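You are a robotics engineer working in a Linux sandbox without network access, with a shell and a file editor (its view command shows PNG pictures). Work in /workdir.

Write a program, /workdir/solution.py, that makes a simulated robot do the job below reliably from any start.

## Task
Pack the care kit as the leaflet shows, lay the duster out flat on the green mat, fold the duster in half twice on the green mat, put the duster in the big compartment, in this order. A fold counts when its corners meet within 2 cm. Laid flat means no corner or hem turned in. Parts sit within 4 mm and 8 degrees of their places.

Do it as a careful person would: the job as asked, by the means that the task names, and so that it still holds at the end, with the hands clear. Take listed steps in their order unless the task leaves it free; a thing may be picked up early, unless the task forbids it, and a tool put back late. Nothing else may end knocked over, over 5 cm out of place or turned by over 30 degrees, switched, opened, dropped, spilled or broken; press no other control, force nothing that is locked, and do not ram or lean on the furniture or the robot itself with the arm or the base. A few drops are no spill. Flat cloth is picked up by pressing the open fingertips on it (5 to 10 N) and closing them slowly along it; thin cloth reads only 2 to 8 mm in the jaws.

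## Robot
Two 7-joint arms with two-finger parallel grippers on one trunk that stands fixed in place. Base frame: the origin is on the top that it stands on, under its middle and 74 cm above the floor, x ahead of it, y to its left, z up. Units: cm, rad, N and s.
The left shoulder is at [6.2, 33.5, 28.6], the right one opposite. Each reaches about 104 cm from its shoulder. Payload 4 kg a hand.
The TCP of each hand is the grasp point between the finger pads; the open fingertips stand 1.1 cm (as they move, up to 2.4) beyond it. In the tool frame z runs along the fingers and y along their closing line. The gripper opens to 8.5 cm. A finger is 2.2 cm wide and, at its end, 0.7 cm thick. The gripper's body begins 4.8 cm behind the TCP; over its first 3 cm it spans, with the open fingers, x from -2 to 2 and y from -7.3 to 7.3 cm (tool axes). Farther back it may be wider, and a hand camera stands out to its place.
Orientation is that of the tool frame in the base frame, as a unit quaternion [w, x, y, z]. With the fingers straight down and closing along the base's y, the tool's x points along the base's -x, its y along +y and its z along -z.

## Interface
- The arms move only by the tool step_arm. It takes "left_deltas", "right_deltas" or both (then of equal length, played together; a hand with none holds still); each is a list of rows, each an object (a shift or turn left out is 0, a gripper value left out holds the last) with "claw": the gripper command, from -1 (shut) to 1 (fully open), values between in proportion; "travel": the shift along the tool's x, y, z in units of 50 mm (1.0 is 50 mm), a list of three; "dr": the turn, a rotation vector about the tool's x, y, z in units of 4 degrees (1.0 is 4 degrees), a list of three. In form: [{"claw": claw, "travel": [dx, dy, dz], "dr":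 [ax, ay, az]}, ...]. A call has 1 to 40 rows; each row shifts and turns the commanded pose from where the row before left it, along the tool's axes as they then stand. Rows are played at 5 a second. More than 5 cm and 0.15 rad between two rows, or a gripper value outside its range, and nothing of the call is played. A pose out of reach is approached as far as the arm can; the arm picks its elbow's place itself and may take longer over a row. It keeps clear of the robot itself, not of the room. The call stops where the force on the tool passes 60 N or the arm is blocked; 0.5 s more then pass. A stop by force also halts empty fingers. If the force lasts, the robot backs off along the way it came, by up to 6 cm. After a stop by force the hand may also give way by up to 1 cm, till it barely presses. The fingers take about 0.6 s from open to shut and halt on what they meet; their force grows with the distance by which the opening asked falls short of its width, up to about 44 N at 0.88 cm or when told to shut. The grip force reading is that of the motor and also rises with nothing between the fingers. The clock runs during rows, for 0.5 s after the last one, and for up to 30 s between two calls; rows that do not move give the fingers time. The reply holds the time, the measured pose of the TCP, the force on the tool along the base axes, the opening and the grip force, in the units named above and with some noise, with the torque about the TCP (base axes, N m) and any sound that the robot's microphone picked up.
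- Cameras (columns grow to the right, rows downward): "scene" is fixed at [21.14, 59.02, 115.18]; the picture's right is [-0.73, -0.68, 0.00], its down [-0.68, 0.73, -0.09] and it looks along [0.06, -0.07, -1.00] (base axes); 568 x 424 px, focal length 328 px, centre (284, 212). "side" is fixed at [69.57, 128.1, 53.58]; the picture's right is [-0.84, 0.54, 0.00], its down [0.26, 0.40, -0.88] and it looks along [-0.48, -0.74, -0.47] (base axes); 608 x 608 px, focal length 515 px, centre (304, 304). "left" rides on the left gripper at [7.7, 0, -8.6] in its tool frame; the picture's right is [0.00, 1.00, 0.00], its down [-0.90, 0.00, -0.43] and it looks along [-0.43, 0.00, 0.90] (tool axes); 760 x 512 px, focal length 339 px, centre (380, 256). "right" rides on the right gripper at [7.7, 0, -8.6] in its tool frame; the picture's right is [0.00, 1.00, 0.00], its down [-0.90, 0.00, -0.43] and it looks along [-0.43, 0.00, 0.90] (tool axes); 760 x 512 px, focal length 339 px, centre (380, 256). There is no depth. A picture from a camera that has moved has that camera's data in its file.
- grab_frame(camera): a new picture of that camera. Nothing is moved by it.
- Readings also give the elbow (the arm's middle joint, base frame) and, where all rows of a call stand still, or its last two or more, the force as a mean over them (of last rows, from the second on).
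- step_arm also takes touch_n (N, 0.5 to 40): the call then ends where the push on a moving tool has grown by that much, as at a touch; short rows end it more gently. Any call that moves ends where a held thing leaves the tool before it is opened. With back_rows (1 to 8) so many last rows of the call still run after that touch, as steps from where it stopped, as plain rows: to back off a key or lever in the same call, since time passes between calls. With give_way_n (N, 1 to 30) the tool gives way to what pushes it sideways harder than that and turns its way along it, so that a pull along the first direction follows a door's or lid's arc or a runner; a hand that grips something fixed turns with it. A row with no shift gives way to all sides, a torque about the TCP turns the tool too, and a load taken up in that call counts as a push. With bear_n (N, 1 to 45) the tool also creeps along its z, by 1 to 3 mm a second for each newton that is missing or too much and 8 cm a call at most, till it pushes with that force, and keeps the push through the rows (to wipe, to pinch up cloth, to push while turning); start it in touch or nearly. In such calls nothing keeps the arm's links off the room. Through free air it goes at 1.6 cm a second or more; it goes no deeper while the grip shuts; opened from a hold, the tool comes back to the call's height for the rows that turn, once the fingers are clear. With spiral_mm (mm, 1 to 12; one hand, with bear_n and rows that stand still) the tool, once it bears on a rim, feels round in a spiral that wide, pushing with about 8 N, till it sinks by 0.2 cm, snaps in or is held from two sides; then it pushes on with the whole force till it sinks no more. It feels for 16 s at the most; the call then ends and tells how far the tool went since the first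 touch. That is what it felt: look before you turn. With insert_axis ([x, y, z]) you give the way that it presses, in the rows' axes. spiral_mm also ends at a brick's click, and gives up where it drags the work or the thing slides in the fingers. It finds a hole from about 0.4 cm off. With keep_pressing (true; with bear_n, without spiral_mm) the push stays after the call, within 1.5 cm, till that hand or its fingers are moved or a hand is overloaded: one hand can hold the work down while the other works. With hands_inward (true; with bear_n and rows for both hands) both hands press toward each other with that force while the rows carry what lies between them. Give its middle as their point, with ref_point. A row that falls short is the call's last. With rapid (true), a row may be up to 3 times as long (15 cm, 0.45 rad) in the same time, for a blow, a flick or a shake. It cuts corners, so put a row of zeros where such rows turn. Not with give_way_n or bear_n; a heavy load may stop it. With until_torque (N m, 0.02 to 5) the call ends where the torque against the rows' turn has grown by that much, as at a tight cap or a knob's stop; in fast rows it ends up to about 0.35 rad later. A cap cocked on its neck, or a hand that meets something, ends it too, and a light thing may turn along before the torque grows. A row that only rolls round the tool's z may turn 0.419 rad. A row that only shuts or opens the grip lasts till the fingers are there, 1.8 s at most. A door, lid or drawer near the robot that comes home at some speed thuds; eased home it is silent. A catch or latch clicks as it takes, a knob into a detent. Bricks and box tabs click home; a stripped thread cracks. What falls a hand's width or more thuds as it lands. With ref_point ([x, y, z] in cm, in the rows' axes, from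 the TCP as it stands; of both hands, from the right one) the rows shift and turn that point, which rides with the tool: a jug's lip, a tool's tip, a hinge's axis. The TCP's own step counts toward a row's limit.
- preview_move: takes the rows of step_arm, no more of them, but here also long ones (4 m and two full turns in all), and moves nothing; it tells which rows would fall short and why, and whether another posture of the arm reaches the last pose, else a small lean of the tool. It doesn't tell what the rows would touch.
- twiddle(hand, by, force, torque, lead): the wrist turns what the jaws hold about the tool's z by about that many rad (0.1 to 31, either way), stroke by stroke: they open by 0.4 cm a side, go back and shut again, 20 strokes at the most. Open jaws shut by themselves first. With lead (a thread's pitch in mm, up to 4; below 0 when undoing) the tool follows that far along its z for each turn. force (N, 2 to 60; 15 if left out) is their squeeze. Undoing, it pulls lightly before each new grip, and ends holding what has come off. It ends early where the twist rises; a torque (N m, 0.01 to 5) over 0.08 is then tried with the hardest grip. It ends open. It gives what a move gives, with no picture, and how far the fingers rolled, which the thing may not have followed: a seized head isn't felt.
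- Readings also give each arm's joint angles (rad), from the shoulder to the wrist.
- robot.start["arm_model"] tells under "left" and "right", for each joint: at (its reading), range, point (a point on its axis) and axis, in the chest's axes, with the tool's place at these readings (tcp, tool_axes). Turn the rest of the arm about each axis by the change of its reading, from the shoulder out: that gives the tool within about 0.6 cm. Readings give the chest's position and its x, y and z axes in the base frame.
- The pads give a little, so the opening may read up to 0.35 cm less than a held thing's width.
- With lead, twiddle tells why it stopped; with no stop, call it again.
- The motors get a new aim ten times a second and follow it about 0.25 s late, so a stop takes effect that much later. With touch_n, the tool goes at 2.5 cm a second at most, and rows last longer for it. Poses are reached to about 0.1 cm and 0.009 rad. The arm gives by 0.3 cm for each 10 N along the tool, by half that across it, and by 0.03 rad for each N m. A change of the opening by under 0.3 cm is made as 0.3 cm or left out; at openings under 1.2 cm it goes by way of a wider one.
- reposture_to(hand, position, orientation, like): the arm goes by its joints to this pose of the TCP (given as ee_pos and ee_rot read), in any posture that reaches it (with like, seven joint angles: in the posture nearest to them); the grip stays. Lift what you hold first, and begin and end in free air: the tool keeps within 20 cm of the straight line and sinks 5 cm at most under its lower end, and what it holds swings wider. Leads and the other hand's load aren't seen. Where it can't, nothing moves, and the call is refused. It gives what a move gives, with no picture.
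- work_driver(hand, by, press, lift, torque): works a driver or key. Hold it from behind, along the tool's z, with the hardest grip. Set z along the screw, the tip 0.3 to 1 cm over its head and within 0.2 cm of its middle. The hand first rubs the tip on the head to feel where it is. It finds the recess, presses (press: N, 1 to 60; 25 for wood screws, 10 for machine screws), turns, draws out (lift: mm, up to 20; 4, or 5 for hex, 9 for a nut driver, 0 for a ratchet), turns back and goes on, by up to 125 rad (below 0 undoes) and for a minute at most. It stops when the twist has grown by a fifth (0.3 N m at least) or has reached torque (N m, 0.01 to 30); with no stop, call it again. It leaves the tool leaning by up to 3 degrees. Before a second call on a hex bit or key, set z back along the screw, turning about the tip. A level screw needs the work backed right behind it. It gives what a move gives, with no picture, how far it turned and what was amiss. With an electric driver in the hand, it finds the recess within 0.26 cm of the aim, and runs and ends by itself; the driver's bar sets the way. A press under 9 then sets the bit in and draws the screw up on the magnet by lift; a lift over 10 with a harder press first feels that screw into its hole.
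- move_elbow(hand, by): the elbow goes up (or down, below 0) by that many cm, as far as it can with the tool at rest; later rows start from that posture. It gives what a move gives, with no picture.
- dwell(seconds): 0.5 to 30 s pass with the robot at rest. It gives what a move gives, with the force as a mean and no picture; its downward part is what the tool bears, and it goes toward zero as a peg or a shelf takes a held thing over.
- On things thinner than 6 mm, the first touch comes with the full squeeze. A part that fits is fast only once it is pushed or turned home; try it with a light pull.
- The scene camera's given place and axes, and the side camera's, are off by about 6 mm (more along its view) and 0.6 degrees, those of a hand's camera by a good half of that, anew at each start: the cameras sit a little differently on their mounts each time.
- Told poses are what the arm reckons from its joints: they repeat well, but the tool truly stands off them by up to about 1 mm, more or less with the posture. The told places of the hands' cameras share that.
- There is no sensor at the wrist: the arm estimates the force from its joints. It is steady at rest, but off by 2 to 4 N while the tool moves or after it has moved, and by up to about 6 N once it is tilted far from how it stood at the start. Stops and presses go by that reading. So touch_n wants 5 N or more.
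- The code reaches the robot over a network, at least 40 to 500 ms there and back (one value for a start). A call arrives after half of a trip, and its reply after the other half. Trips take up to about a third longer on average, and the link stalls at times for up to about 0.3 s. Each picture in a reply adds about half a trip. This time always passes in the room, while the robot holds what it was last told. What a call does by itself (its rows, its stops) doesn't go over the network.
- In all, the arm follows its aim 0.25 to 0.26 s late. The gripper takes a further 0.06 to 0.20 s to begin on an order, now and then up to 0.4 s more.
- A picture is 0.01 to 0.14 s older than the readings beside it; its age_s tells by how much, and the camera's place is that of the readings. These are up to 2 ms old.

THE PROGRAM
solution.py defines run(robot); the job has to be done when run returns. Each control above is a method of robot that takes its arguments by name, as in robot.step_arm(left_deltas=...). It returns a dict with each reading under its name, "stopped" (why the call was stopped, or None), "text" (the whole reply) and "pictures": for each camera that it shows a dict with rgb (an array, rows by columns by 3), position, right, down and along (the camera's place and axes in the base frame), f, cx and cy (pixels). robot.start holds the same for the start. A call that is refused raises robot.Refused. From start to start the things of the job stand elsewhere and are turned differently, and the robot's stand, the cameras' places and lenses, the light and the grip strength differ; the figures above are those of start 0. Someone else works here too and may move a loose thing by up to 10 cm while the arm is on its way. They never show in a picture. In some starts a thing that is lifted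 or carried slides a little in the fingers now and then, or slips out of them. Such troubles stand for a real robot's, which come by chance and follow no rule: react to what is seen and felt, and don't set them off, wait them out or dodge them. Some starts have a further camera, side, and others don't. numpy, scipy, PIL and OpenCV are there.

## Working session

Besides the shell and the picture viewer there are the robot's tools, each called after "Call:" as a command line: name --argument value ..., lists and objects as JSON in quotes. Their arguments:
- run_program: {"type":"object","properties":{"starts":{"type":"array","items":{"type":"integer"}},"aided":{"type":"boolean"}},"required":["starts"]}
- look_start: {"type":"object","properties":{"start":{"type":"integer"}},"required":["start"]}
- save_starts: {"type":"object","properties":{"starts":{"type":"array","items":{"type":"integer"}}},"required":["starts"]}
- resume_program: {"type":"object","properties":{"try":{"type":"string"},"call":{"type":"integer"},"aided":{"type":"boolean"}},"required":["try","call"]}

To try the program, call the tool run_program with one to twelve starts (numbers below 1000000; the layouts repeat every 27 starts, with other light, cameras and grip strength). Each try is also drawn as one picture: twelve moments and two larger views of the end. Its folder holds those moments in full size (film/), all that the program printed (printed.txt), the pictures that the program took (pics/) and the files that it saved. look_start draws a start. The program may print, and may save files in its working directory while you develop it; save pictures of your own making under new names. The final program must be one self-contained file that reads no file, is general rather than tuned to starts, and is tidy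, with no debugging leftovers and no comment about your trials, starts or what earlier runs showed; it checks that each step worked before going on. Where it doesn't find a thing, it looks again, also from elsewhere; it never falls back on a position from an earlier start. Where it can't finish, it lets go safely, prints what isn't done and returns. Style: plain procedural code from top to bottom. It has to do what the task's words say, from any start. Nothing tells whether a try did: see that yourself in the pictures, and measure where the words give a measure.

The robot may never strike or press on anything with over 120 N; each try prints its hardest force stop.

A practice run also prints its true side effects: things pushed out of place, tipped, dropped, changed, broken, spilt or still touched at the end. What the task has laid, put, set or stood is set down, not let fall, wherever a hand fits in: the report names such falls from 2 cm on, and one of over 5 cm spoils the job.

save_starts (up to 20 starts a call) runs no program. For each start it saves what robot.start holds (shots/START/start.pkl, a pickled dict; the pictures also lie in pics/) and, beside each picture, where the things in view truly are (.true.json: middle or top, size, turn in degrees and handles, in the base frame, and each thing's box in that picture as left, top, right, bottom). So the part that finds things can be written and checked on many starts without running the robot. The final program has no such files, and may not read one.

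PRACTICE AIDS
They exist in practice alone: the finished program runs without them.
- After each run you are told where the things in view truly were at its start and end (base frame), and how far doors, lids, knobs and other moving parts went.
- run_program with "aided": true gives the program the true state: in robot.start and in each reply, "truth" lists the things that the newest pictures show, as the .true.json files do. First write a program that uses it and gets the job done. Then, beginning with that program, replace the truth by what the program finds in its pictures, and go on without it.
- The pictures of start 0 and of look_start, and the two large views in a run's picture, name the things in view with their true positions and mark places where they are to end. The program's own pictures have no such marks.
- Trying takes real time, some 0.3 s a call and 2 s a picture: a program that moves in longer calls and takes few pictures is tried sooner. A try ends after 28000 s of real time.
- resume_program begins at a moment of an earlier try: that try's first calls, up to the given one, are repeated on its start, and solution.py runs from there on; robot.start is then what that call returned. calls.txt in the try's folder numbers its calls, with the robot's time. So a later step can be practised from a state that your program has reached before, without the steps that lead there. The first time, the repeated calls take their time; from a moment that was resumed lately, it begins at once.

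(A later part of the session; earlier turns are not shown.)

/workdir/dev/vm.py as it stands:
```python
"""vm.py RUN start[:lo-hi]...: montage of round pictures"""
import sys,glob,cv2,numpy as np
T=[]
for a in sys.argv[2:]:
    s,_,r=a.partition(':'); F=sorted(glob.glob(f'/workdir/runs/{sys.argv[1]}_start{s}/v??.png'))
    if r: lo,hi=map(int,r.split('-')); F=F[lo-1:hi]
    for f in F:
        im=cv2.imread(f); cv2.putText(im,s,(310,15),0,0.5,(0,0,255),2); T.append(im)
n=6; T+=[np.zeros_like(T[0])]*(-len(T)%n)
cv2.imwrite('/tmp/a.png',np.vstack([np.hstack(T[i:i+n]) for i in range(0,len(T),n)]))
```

Call:
run_program --starts '[55,56,61,63,58,59,60,62]' --aided true

```text
start 55: the program ran to its end; ended at 405 s after 176 calls; force stops 0; side effects: orange duster is still touched; picture: runs/052_start55/film.png
truly, at the start (base frame, cm): string wax stick middle [11.3, 97.1, 3.2], turned -39.0 degrees; cleaner bottle middle [-5.5, 83.9, 4.3], turned -74.0 degrees; lemon oil bottle middle [32.3, 96.5, 3.8], turned -24.0 degrees; pick tin middle [5.5, 87.5, 1.5], turned -25.0 degrees; steel slide middle [12.1, 92.8, 2.8], turned -87.0 degrees; fret eraser middle [20.6, 97.4, 1.4], turned 137.0 degrees; string winder middle [20.3, 88.8, 1.1], turned -173.0 degrees; duster middle [20.9, 14.8, 2.3], its own corners [[12.5, 11.1, 0.6], [16.4, 16.3, 0.1], [24.0, 23.3, 0.1], [21.7, 5.9, 0.1]], 21% lying open; green mat top [17.7, 43.0, 0.2], turned 90.0 degrees; big compartment top [25.2, 72.5, 0.6], turned 90.0 degrees; leaflet middle [-12.1, 58.0, 13.3], turned 88.0 degrees; care case middle [18.7, 72.5, 1.3], turned 90.0 degrees; folded teal t-shirt middle [20.0, -12.5, 3.1], turned 91.0 degrees; folded teal t-shirt middle [19.7, -12.9, 1.0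], turned 89.0 degrees
truly, at the end (base frame, cm): string wax stick middle [11.3, 97.1, 3.2], turned -39.0 degrees; cleaner bottle middle [-5.5, 83.9, 4.3], turned -74.0 degrees; lemon oil bottle middle [32.3, 96.5, 3.8], turned -24.0 degrees; pick tin middle [5.5, 87.5, 1.5], turned -25.0 degrees; steel slide middle [12.1, 92.8, 2.8], turned -87.0 degrees; fret eraser middle [20.6, 97.4, 1.4], turned 137.0 degrees; string winder middle [20.3, 88.8, 1.1], turned -173.0 degrees; duster middle [17.9, 29.7, 1.3], its own corners [[16.6, 39.6, 0.5], [19.6, 16.5, 0.2], [16.8, 38.7, 0.7], [32.1, 32.9, 0.3]], 31% lying open; green mat top [17.7, 43.0, 0.2], turned 90.0 degrees; big compartment top [25.2, 72.5, 0.6], turned 90.0 degrees; leaflet middle [-12.1, 58.0, 13.3], turned 88.0 degrees; care case middle [18.7, 72.5, 1.3], turned 90.0 degrees
dev limit

start 56: the program ran to its end; ended at 403 s after 154 calls; force stops 0; side effects: orange duster is still touched; picture: runs/052_start56/film.png
truly, at the start (base frame, cm): string wax stick middle [37.8, 91.0, 3.2], turned 4.0 degrees; cleaner bottle middle [-3.2, 95.6, 4.3], turned 31.0 degrees; lemon oil bottle middle [18.8, 93.0, 3.8], turned 83.0 degrees; pick tin middle [12.0, 92.4, 1.5], turned 27.0 degrees; steel slide middle [24.1, 97.7, 2.8], turned -95.0 degrees; fret eraser middle [8.5, 99.2, 1.4], turned -104.0 degrees; string winder middle [32.9, 99.2, 1.1], turned 172.0 degrees; duster middle [26.6, 16.5, 2.2], its own corners [[18.0, 14.0, 0.1], [21.7, 19.1, 0.1], [30.4, 24.4, 1.1], [27.4, 4.6, 0.1]], 20% lying open; green mat top [17.7, 48.0, 0.2], turned 90.0 degrees; big compartment top [25.2, 77.5, 0.6], turned 90.0 degrees; care case middle [18.7, 77.5, 1.3], turned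 90.0 degrees; folded teal t-shirt middle [20.0, -7.5, 3.1], turned 91.0 degrees; leaflet middle [-13.9, 59.7, 13.3], turned 85.0 degrees; folded teal t-shirt middle [19.7, -7.9, 1.0], turned 89.0 degrees
truly, at the end (base frame, cm): string wax stick middle [37.8, 91.0, 3.2], turned 4.0 degrees; cleaner bottle middle [-3.2, 95.6, 4.3], turned 31.0 degrees; lemon oil bottle middle [18.8, 93.0, 3.8], turned 83.0 degrees; pick tin middle [12.0, 92.4, 1.5], turned 27.0 degrees; steel slide middle [24.1, 97.7, 2.8], turned -95.0 degrees; fret eraser middle [8.5, 99.2, 1.4], turned -104.0 degrees; string winder middle [32.9, 99.2, 1.1], turned 172.0 degrees; duster middle [22.9, 41.6, 1.5], its own corners [[21.6, 25.3, 0.1], [24.0, 40.9, 0.4], [27.9, 50.0, 0.5], [25.8, 32.5, 2.6]], 30% lying open; green mat top [17.7, 48.0, 0.2], turned 90.0 degrees; big compartment top [25.2, 77.5, 0.6], turned 90.0 degrees; care case middle [18.7, 77.5, 1.3], turned 90.0 degrees; leaflet middle [-13.9, 59.7, 13.3], turned 85.0 degrees
dev limit

start 61: the program ran to its end; ended at 424 s after 155 calls; force stops 0; side effects: orange duster is still touched; picture: runs/052_start61/film.png
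truly, at the start (base frame, cm): string wax stick middle [19.3, 90.3, 3.2], turned -130.0 degrees; cleaner bottle middle [3.8, 83.5, 4.3], turned 11.0 degrees; lemon oil bottle middle [13.9, 89.2, 3.8], turned 61.0 degrees; pick tin middle [18.0, 82.9, 1.5], turned -179.0 degrees; steel slide middle [43.8, 76.6, 2.8], turned -18.0 degrees; fret eraser middle [24.4, 81.5, 1.4], turned 139.0 degrees; string winder middle [38.0, 88.0, 1.1], turned 66.0 degrees; duster middle [26.1, 9.9, 2.3], its own corners [[17.6, 5.2, 0.8], [20.7, 10.3, 0.1], [28.3, 19.4, 0.1], [27.3, 2.5, 0.1]], 20% lying open; green mat top [22.7, 38.0, 0.2], turned 90.0 degrees; big compartment top [30.2, 67.5, 0.6], turned 90.0 degrees; leaflet middle [-10.9, 62.1, 13.3], turned 88.0 degrees; care case middle [23.7, 67.5, 1.3], turned 90.0 degrees; folded teal t-shirt middle [25.0, -17.5, 3.1], turned 91.0 degrees; folded teal t-shirt middle [24.7, -17.9, 1.0], turned 89.0 degrees
truly, at the end (base frame, cm): string wax stick middle [19.3, 90.3, 3.2], turned -130.0 degrees; cleaner bottle middle [3.8, 83.5, 4.3], turned 11.0 degrees; lemon oil bottle middle [13.9, 89.2, 3.8], turned 61.0 degrees; pick tin middle [18.0, 82.9, 1.5], turned -179.0 degrees; steel slide middle [43.8, 76.6, 2.8], turned -18.0 degrees; fret eraser middle [24.4, 81.5, 1.4], turned 139.0 degrees; string winder middle [38.0, 88.0, 1.1], turned 66.0 degrees; duster middle [17.8, 24.1, 1.1], its own corners [[20.7, 15.5, 0.6], [20.2, 36.1, 0.3], [29.4, 26.5, 0.3], [17.4, 8.0, 1.7]], 38% lying open; green mat top [22.7, 38.0, 0.2], turned 90.0 degrees; big compartment top [30.2, 67.5, 0.6], turned 90.0 degrees; folded teal t-shirt middle [25.0, -17.5, 3.1], turned 91.0 degrees; folded teal t-shirt middle [24.7, -17.9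, 1.0], turned 89.0 degrees; care case middle [23.7, 67.5, 1.3], turned 90.0 degrees
dev limit

start 63: the program ran to its end; ended at 415 s after 158 calls; force stops 0; side effects: orange duster is still touched; picture: runs/052_start63/film.png
truly, at the start (base frame, cm): string wax stick middle [14.2, 96.0, 3.2], turned -104.0 degrees; cleaner bottle middle [-13.5, 83.5, 4.3], turned 21.0 degrees; lemon oil bottle middle [2.8, 86.8, 3.8], turned -94.0 degrees; pick tin middle [12.9, 86.9, 1.5], turned 168.0 degrees; steel slide middle [6.6, 92.3, 2.8], turned 64.0 degrees; fret eraser middle [19.2, 88.5, 1.4], turned -17.0 degrees; string winder middle [33.4, 91.6, 1.1], turned 22.0 degrees; duster middle [25.0, 10.6, 2.2], its own corners [[17.1, 7.3, 1.5], [20.8, 12.5, 0.1], [30.2, 19.3, 0.1], [22.0, 2.3, 0.1]], 20% lying open; green mat top [17.7, 43.0, 0.2], turned 90.0 degrees; big compartment top [25.2, 72.5, 0.6], turned 90.0 degrees; folded teal t-shirt middle [20.0, -12.5, 3.1], turned 91.0 degrees; folded teal t-shirt middle [19.7, -12.9, 1.0], turned 89.0 degrees
truly, at the end (base frame, cm): string wax stick middle [14.2, 96.0, 3.2], turned -104.0 degrees; cleaner bottle middle [-13.5, 83.5, 4.3], turned 21.0 degrees; lemon oil bottle middle [2.8, 86.8, 3.8], turned -94.0 degrees; pick tin middle [12.9, 86.9, 1.5], turned 168.0 degrees; steel slide middle [6.6, 92.3, 2.8], turned 64.0 degrees; fret eraser middle [19.2, 88.5, 1.4], turned -17.0 degrees; string winder middle [33.4, 91.6, 1.1], turned 22.0 degrees; duster middle [21.4, 29.6, 0.6], its own corners [[36.1, 42.3, 0.3], [32.1, 14.0, 1.2], [19.8, 20.9, 1.1], [18.4, 38.1, 0.6]], 74% lying open; green mat top [17.7, 43.0, 0.2], turned 90.0 degrees; big compartment top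 [25.2, 72.5, 0.6], turned 90.0 degrees; folded teal t-shirt middle [20.0, -12.5, 3.1], turned 91.0 degrees; folded teal t-shirt middle [19.7, -12.9, 1.0], turned 89.0 degrees; leaflet middle [-12.3, 54.1, 13.3], turned 85.0 degrees; care case middle [18.7, 72.5, 1.3], turned 90.0 degrees
dev limit

start 58: the program ran to its end; ended at 432 s after 161 calls; force stops 0; side effects: orange duster is still touched; picture: runs/052_start58/film.png
truly, at the start (base frame, cm): string wax stick middle [26.2, 94.6, 3.2], turned -139.0 degrees; cleaner bottle middle [12.6, 87.4, 4.3], turned -90.0 degrees; lemon oil bottle middle [35.0, 97.3, 3.8], turned 161.0 degrees; pick tin middle [20.3, 89.6, 1.5], turned 109.0 degrees; steel slide middle [8.6, 95.1, 2.8], turned -39.0 degrees; fret eraser middle [27.1, 85.8, 1.4], turned 90.0 degrees; string winder middle [38.0, 88.4, 1.1], turned -98.0 degrees; duster middle [33.4, 13.4, 2.0], its own corners [[25.3, 7.7, 1.4], [28.7, 14.6, 0.1], [32.6, 21.8, 0.1], [38.0, 4.3, 0.6]], 22% lying open; green mat top [22.7, 43.0, 0.2], turned 90.0 degrees; big compartment top [30.2, 72.5, 0.6], turned 90.0 degrees; leaflet middle [-10.3, 69.3, 13.3], turned 89.0 degrees; care case middle [23.7, 72.5, 1.3], turned 90.0 degrees; folded teal t-shirt middle [25.0, -12.5, 3.1], turned 91.0 degrees; folded teal t-shirt middle [24.7, -12.9, 1.0], turned 89.0 degrees
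truly, at the end (base frame, cm): string wax stick middle [26.2, 94.6, 3.2], turned -139.0 degrees; cleaner bottle middle [12.6, 87.4, 4.3], turned -90.0 degrees; lemon oil bottle middle [35.0, 97.3, 3.8], turned 161.0 degrees; pick tin middle [20.3, 89.6, 1.5], turned 109.0 degrees; steel slide middle [8.6, 95.1, 2.8], turned -39.0 degrees; fret eraser middle [27.1, 85.8, 1.4], turned 90.0 degrees; string winder middle [38.0, 88.4, 1.1], turned -98.0 degrees; duster middle [19.9, 29.5, 0.8], its own corners [[20.7, 42.0, 0.8], [29.2, 25.3, 1.9], [16.6, 10.4, 1.3], [33.3, 34.7, 0.3]], 48% lying open; green mat top [22.7, 43.0, 0.2], turned 90.0 degrees; big compartment top [30.2, 72.5, 0.6], turned 90.0 degrees; folded teal t-shirt middle [25.0, -12.5, 3.1], turned 91.0 degrees; folded teal t-shirt middle [24.7, -12.9, 1.0], turned 89.0 degrees; care case middle [23.7, 72.5, 1.3], turned 90.0 degrees
dev limit

start 59: the program ran to its end; ended at 412 s after 156 calls; force stops 0; side effects: none; picture: runs/052_start59/film.png
truly, at the start (base frame, cm): string wax stick middle [41.3, 96.2, 3.2], turned -179.0 degrees; cleaner bottle middle [5.5, 88.9, 4.3], turned -45.0 degrees; lemon oil bottle middle [8.4, 94.9, 3.8], turned -82.0 degrees; pick tin middle [22.9, 88.5, 1.5], turned -11.0 degrees; steel slide middle [17.0, 93.7, 2.8], turned -153.0 degrees; fret eraser middle [-4.8, 88.5, 1.4], turned 64.0 degrees; string winder middle [38.9, 88.1, 1.1], turned -20.0 degrees; duster middle [22.7, 15.2, 2.2], its own corners [[13.7, 12.6, 0.1], [18.6, 17.8, 0.1], [25.0, 24.4, 0.1], [23.3, 5.7, 0.6]], 23% lying open; green mat top [22.7, 43.0, 0.2], turned 90.0 degrees; big compartment top [30.2, 72.5, 0.6], turned 90.0 degrees; leaflet middle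 [-9.5, 60.1, 13.3], turned 85.0 degrees; care case middle [23.7, 72.5, 1.3], turned 90.0 degrees; folded teal t-shirt middle [25.0, -12.5, 3.1], turned 91.0 degrees; folded teal t-shirt middle [24.7, -12.9, 1.0], turned 89.0 degrees
truly, at the end (base frame, cm): string wax stick middle [41.3, 96.2, 3.2], turned -179.0 degrees; cleaner bottle middle [5.5, 88.9, 4.3], turned -45.0 degrees; lemon oil bottle middle [8.4, 94.9, 3.8], turned -82.0 degrees; pick tin middle [22.9, 88.5, 1.5], turned -11.0 degrees; steel slide middle [17.0, 93.7, 2.8], turned -153.0 degrees; fret eraser middle [-4.8, 88.5, 1.4], turned 64.0 degrees; string winder middle [38.9, 88.1, 1.1], turned -20.0 degrees; duster middle [26.9, 40.0, 0.4], its own corners [[42.3, 53.9, 1.1], [12.8, 55.4, 0.5], [11.4, 26.0, 0.3], [40.7, 24.7, 0.2]], 100% lying open; green mat top [22.7, 43.0, 0.2], turned 90.0 degrees; big compartment top [30.2, 72.5, 0.6], turned 90.0 degrees; folded teal t-shirt middle [25.0, -12.5, 3.1], turned 91.0 degrees; folded teal t-shirt middle [24.7, -12.9, 1.0], turned 89.0 degrees
dev limit

start 60: the program ran to its end; ended at 406 s after 164 calls; force stops 0; side effects: orange duster is still touched; picture: runs/052_start60/film.png
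truly, at the start (base frame, cm): string wax stick middle [39.6, 85.6, 3.2], turned -10.0 degrees; cleaner bottle middle [30.4, 88.5, 4.3], turned 44.0 degrees; lemon oil bottle middle [5.2, 88.8, 3.8], turned -57.0 degrees; pick tin middle [22.1, 88.5, 1.5], turned 106.0 degrees; steel slide middle [12.6, 93.7, 2.8], turned -65.0 degrees; fret eraser middle [7.9, 96.2, 1.4], turned -170.0 degrees; string winder middle [38.5, 92.6, 1.1], turned -22.0 degrees; duster middle [24.7, 13.6, 2.3], its own corners [[16.1, 11.6, 0.1], [20.7, 16.2, 0.1], [29.2, 21.1, 0.1], [23.6, 4.2, 0.1]], 20% lying open; green mat top [22.7, 43.0, 0.2], turned 90.0 degrees; big compartment top [30.2, 72.5, 0.6], turned 90.0 degrees; leaflet middle [-12.8, 64.3, 13.3], turned 89.0 degrees; folded teal t-shirt middle [25.0, -12.5, 3.1], turned 91.0 degrees; care case middle [23.7, 72.5, 1.3], turned 90.0 degrees; folded teal t-shirt middle [24.7, -12.9, 1.0], turned 89.0 degrees
truly, at the end (base frame, cm): string wax stick middle [39.6, 85.6, 3.2], turned -10.0 degrees; cleaner bottle middle [30.4, 88.5, 4.3], turned 44.0 degrees; lemon oil bottle middle [5.2, 88.8, 3.8], turned -57.0 degrees; pick tin middle [22.1, 88.5, 1.5], turned 106.0 degrees; steel slide middle [12.6, 93.7, 2.8], turned -65.0 degrees; fret eraser middle [7.9, 96.2, 1.4], turned -170.0 degrees; string winder middle [38.5, 92.6, 1.1], turned -22.0 degrees; duster middle [22.9, 27.8, 0.5], its own corners [[29.7, 9.7, 0.7], [18.0, 19.4, 0.2], [20.8, 39.3, 0.8], [40.0, 37.1, 0.3]], 73% lying open; green mat top [22.7, 43.0, 0.2], turned 90.0 degrees; big compartment top [30.2, 72.5, 0.6], turned 90.0 degrees; care case middle [23.7, 72.5, 1.3], turned 90.0 degrees; folded teal t-shirt middle [25.0, -12.5, 3.1], turned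 91.0 degrees; folded teal t-shirt middle [24.7, -12.9, 1.0], turned 89.0 degrees; leaflet middle [-12.8, 64.3, 13.3], turned 89.0 degrees
dev limit

start 62: the program ran to its end; ended at 429 s after 148 calls; force stops 0; side effects: orange duster is still touched; picture: runs/052_start62/film.png
truly, at the start (base frame, cm): string wax stick middle [33.6, 86.8, 3.2], turned 63.0 degrees; cleaner bottle middle [13.5, 88.6, 4.3], turned -116.0 degrees; lemon oil bottle middle [17.9, 94.6, 3.8], turned 54.0 degrees; pick tin middle [0.4, 86.2, 1.5], turned -55.0 degrees; steel slide middle [25.0, 93.0, 2.8], turned -115.0 degrees; fret eraser middle [24.7, 86.3, 1.4], turned 92.0 degrees; string winder middle [37.9, 93.8, 1.1], turned -173.0 degrees; duster middle [27.8, 12.0, 2.7], its own corners [[23.2, 5.8, 0.4], [25.0, 12.7, 0.1], [28.4, 20.7, 0.1], [28.4, 4.9, 0.1]], 18% lying open; green mat top [22.7, 43.0, 0.2], turned 90.0 degrees; big compartment top [30.2, 72.5, 0.6], turned 90.0 degrees; care case middle [23.7, 72.5, 1.3], turned 90.0 degrees; leaflet middle [-11.5, 56.0, 13.3], turned 89.0 degrees; folded teal t-shirt middle [25.0, -12.5, 3.1], turned 91.0 degrees; folded teal t-shirt middle [24.7, -12.9, 1.0], turned 89.0 degrees
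truly, at the end (base frame, cm): string wax stick middle [33.6, 86.8, 3.2], turned 63.0 degrees; cleaner bottle middle [13.5, 88.6, 4.3], turned -116.0 degrees; lemon oil bottle middle [17.9, 94.6, 3.8], turned 54.0 degrees; pick tin middle [0.4, 86.2, 1.5], turned -55.0 degrees; steel slide middle [25.0, 93.0, 2.8], turned -115.0 degrees; fret eraser middle [24.7, 86.3, 1.4], turned 92.0 degrees; string winder middle [37.9, 93.8, 1.1], turned -173.0 degrees; duster middle [27.6, 37.1, 1.2], its own corners [[32.7, 31.2, 0.7], [32.1, 47.4, 0.3], [34.6, 28.7, 4.3], [19.2, 23.0, 2.0]], 45% lying open; green mat top [22.7, 43.0, 0.2], turned 90.0 degrees; big compartment top [30.2, 72.5, 0.6], turned 90.0 degrees; care case middle [23.7, 72.5, 1.3], turned 90.0 degrees; leaflet middle [-11.5, 56.0, 13.3], turned 89.0 degrees
dev limit
```

```bash
cd /workdir; python3 dev/sum.py 052
```

```text
== 052_start55 {close: way, gap: 4.50, deep: 6.00, d2: 3.30, back: 2.00}
 -> 0.21
1 left [0.65@4.4] trail -> 0.24
2 right [0.67@2.4 1.03@4.4] span10.8>12.8 -> 0.27
3 left -> 0.28
4 left [0.29@4.9] trail -> 0.32
5 right [0.31@4.8 0.24@5.0] span15.5>17.8 -> 0.54
 -> 0.55
6 hem rim 15.69 44.47 [0.17@2.3 0.19@1.9] span25.2>25.9 -> 1.00 z0.0,0.8,0.3,-0.2 | a0.98 0.99 s0.2,-0.7,-0.4,-0.1 b0.3,0.9,0.5,0.4
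7 fold1 [0.24@12.1 0.24@13.1] -> 0.52 z0.3,0.9,0.3,0.3 d1.1,30.6,29.7,29.5,28.6,1.3 | a0.98 1.00 s-0.3,-0.6,-0.3,0.6 b0.7,0.1,0.1,1.3
8 fold2 [0.29@5.8] -> 0.31 z0.5,1.0,3.2,0.3 d2.1,2.9,18.6,3.1,16.4,17.6 | a1.13 1.01 s-0.4,-1.0,0.4,5.7 b0.9,0.3,0.1,0.1 | a0.57 1.01 s-0.4,-15.9,0.4,-9.2 b0.9,0.3,0.1,0.1
9 left [0.19@6.3] trail -> 0.33
10 right [0.19@3.8 0.31@3.1] span18.5>21.4 -> 0.39
11 left [0.24@3.7 0.29@3.7] span15.5>16.4 -> 0.31
12 endFAIL dev limit
== 052_start56 {close: across, gap: 3.40, deep: 6.00, d2: 3.30, back: 2.00}
 -> 0.20
1 left [0.23@6.3] trail -> 0.42
2 right [0.23@6.0 0.47@5.1] span19.2>20.1 -> 0.32
3 right [0.23@5.6 0.21@5.5] span15.7>17.3 -> 0.62
4 left [0.21@5.2 0.21@5.4] span16.5>19.3 -> 0.51
5 right SHORT [0.21@5.0 0.00@4.2] -> 0.50
6 right [0.21@5.0 0.23@3.8] span18.6>19.4 -> 0.40
7 left [0.21@5.3 0.23@3.8] span17.4>21.2 -> 0.53
8 right [0.21@5.3 0.16@5.1] span18.7>20.4 -> 0.50
9 left [0.21@5.3 0.16@4.4] span15.4>20.1 -> 0.44
 -> 0.45
10 left [0.21@5.1] trail -> 0.30
11 right [0.21@5.3 0.05@4.7] -> 0.30
12 endFAIL dev limit
== 052_start58 {close: across, gap: 4.50, deep: 6.00, d2: 3.30, back: 2.00}
 -> 0.22
1 left [0.72@5.2] trail -> 0.25
2 right [0.53@5.0 0.19@3.8] span16.4>17.4 -> 0.50
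3 left [0.19@4.9 0.19@4.2] span16.6>18.7 -> 0.59
4 right [0.19@4.9 0.19@5.5] span18.8>19.9 -> 0.61
5 left [0.19@6.4 0.24@5.5] span16.0>19.1 -> 0.46
6 right [0.19@6.1 0.19@5.8] span16.2>17.7 -> 0.49
7 left [0.24@5.2 0.19@5.9] span17.1>18.4 -> 0.43
8 right [0.24@4.3 0.24@5.6] span15.3>16.0 -> 0.52
9 left [0.19@6.0 0.24@5.6] span15.8>18.6 -> 0.42
 -> 0.43
10 left [0.19@4.0] trail -> 0.36
11 right [0.19@4.0 0.29@6.9] span25.6>27.5 -> 0.48
12 endFAIL dev limit
== 052_start59 {close: across, gap: 3.40, deep: 6.00, d2: 3.30, back: 2.00}
 -> 0.23
1 left [0.20@6.7] trail -> 0.40
2 right [0.20@5.8 0.00@6.1] -> 0.39
3 right SHORT [0.20@5.8 0.04@6.8] -> 0.39
4 right [0.20@5.8 0.20@5.8] span22.4>25.0 -> 0.41
5 left [0.20@4.6 0.20@6.2] span17.7>19.0 -> 0.53
6 right [0.20@3.2 0.20@5.2] span16.9>21.4 SHORT trail -> 0.31
7 left [0.33@4.5 0.20@5.2] span23.8>29.1 -> 0.37
8 right [0.29@4.5 0.20@6.0] span14.3>17.8 -> 0.66
9 left [0.00@7.7 0.20@5.8] -> 0.67
 -> 0.68
10 hem rim 17.79 44.93 [0.20@2.6 0.20@3.1] span23.6>24.9 -> 1.00 z1.1,0.5,0.3,0.2
11 endFAIL dev limit
== 052_start60 {close: way, gap: 3.40, deep: 6.00, d2: 3.30, back: 2.00}
 -> 0.20
1 left [0.24@5.4] trail -> 0.29
2 right [0.24@2.4 0.36@4.2] span19.0>19.9 -> 0.30
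3 left [0.24@5.8 0.36@4.2] span18.1>18.3 -> 0.40
4 right [0.24@5.8 0.20@4.8] span13.0>15.9 -> 0.44
5 left [0.16@5.6 0.20@3.8] span12.2>16.3 SHORT -> 0.37
6 right SHORT SHORT SHORT SHORT -> 0.37
7 right SHORT SHORT SHORT -> 0.37
8 right SHORT SHORT SHORT -> 0.37
 SHORT SHORT -> 0.38
9 left [0.20@5.0] trail -> 0.51
10 right [0.20@5.2 0.20@4.4] span25.9>29.7 -> 0.63
11 left [0.00@5.5 0.20@3.4] -> 0.64
12 left [0.16@5.3 0.20@3.4] span17.9>18.4 SHORT -> 0.73
13 right SHORT SHORT SHORT SHORT -> 0.73
14 endFAIL dev limit
== 052_start61 {close: across, gap: 3.40, deep: 6.00, d2: 3.30, back: 2.00}
 -> 0.20
1 left [0.67@5.5] trail -> 0.23
2 right [0.67@3.8 0.23@6.6] span12.4>15.7 -> 0.42
3 left [0.21@5.1 0.23@9.3] span19.2>23.4 -> 0.37
4 right SHORT [0.21@5.2 0.00@3.5] -> 0.36
5 right [0.21@5.2 0.27@0.7] span17.5>18.8 -> 0.39
6 left [0.23@6.2 0.27@0.9] span15.8>19.3 -> 0.27
7 right [0.23@5.8 0.00@3.2] -> 0.27
8 right [0.23@5.7 0.40@2.6] span14.7>25.6 -> 0.40
9 right [0.23@6.0 0.21@3.7] span13.5>15.4 -> 0.46
 -> 0.46
10 left [0.21@5.6] trail -> 0.34
11 right [0.21@5.6 0.23@3.1] span20.7>26.0 -> 0.38
12 endFAIL dev limit
== 052_start62 {close: across, gap: 4.50, deep: 6.00, d2: 3.30, back: 2.00}
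 -> 0.18
1 left [0.20@4.2] trail -> 0.29
2 right [0.20@7.7 0.24@5.6] span20.1>24.4 -> 0.44
3 left [0.20@4.0 0.24@6.6] span20.1>22.9 -> 0.70
4 right [0.20@4.8 0.20@3.8] span16.0>17.6 -> 0.55
5 left [0.24@5.0 0.20@3.5] span15.2>15.8 -> 0.44
6 right [0.24@4.7 0.20@5.8] span15.8>17.5 -> 0.50
7 left [0.20@5.6 0.20@5.6] span15.8>17.9 -> 0.47
8 right [0.20@5.6 0.20@6.1] span15.8>17.0 -> 0.55
9 left [0.24@5.6 0.20@5.9] span15.9>16.3 -> 0.49
 -> 0.50
10 left [0.24@4.4] trail -> 0.45
11 endFAIL dev limit
== 052_start63 {close: across, gap: 3.40, deep: 6.00, d2: 3.30, back: 2.00}
 -> 0.20
1 left [0.17@5.8] trail -> 0.41
2 right [0.17@8.2 0.00@7.0] -> 0.43
3 right [0.17@8.4 0.17@5.5] span26.8>29.2 -> 0.62
4 left [0.21@6.2 0.17@5.2] span20.1>22.7 -> 0.57
5 right [0.21@6.1 0.17@5.0] span16.2>17.4 -> 0.58
6 left [0.23@6.2 0.17@4.8] span16.7>18.6 -> 0.59
7 right [0.23@6.1 0.17@5.5] span18.3>18.8 -> 0.56
8 left [0.21@6.3 0.17@5.3] span17.4>18.3 -> 0.44
9 right [0.21@6.2 0.21@5.8] span16.2>17.6 -> 0.56
 -> 0.57
10 left [0.21@5.0] trail -> 0.31
11 right [0.21@4.9 0.40@5.3] span19.7>19.6 -> 0.74
12 endFAIL dev limit
```

```bash
cd /workdir; python3 dev/vm.py 052 58:3-8 62:3-8 63:4-9 56:4-9
```

```text
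(no output)
```

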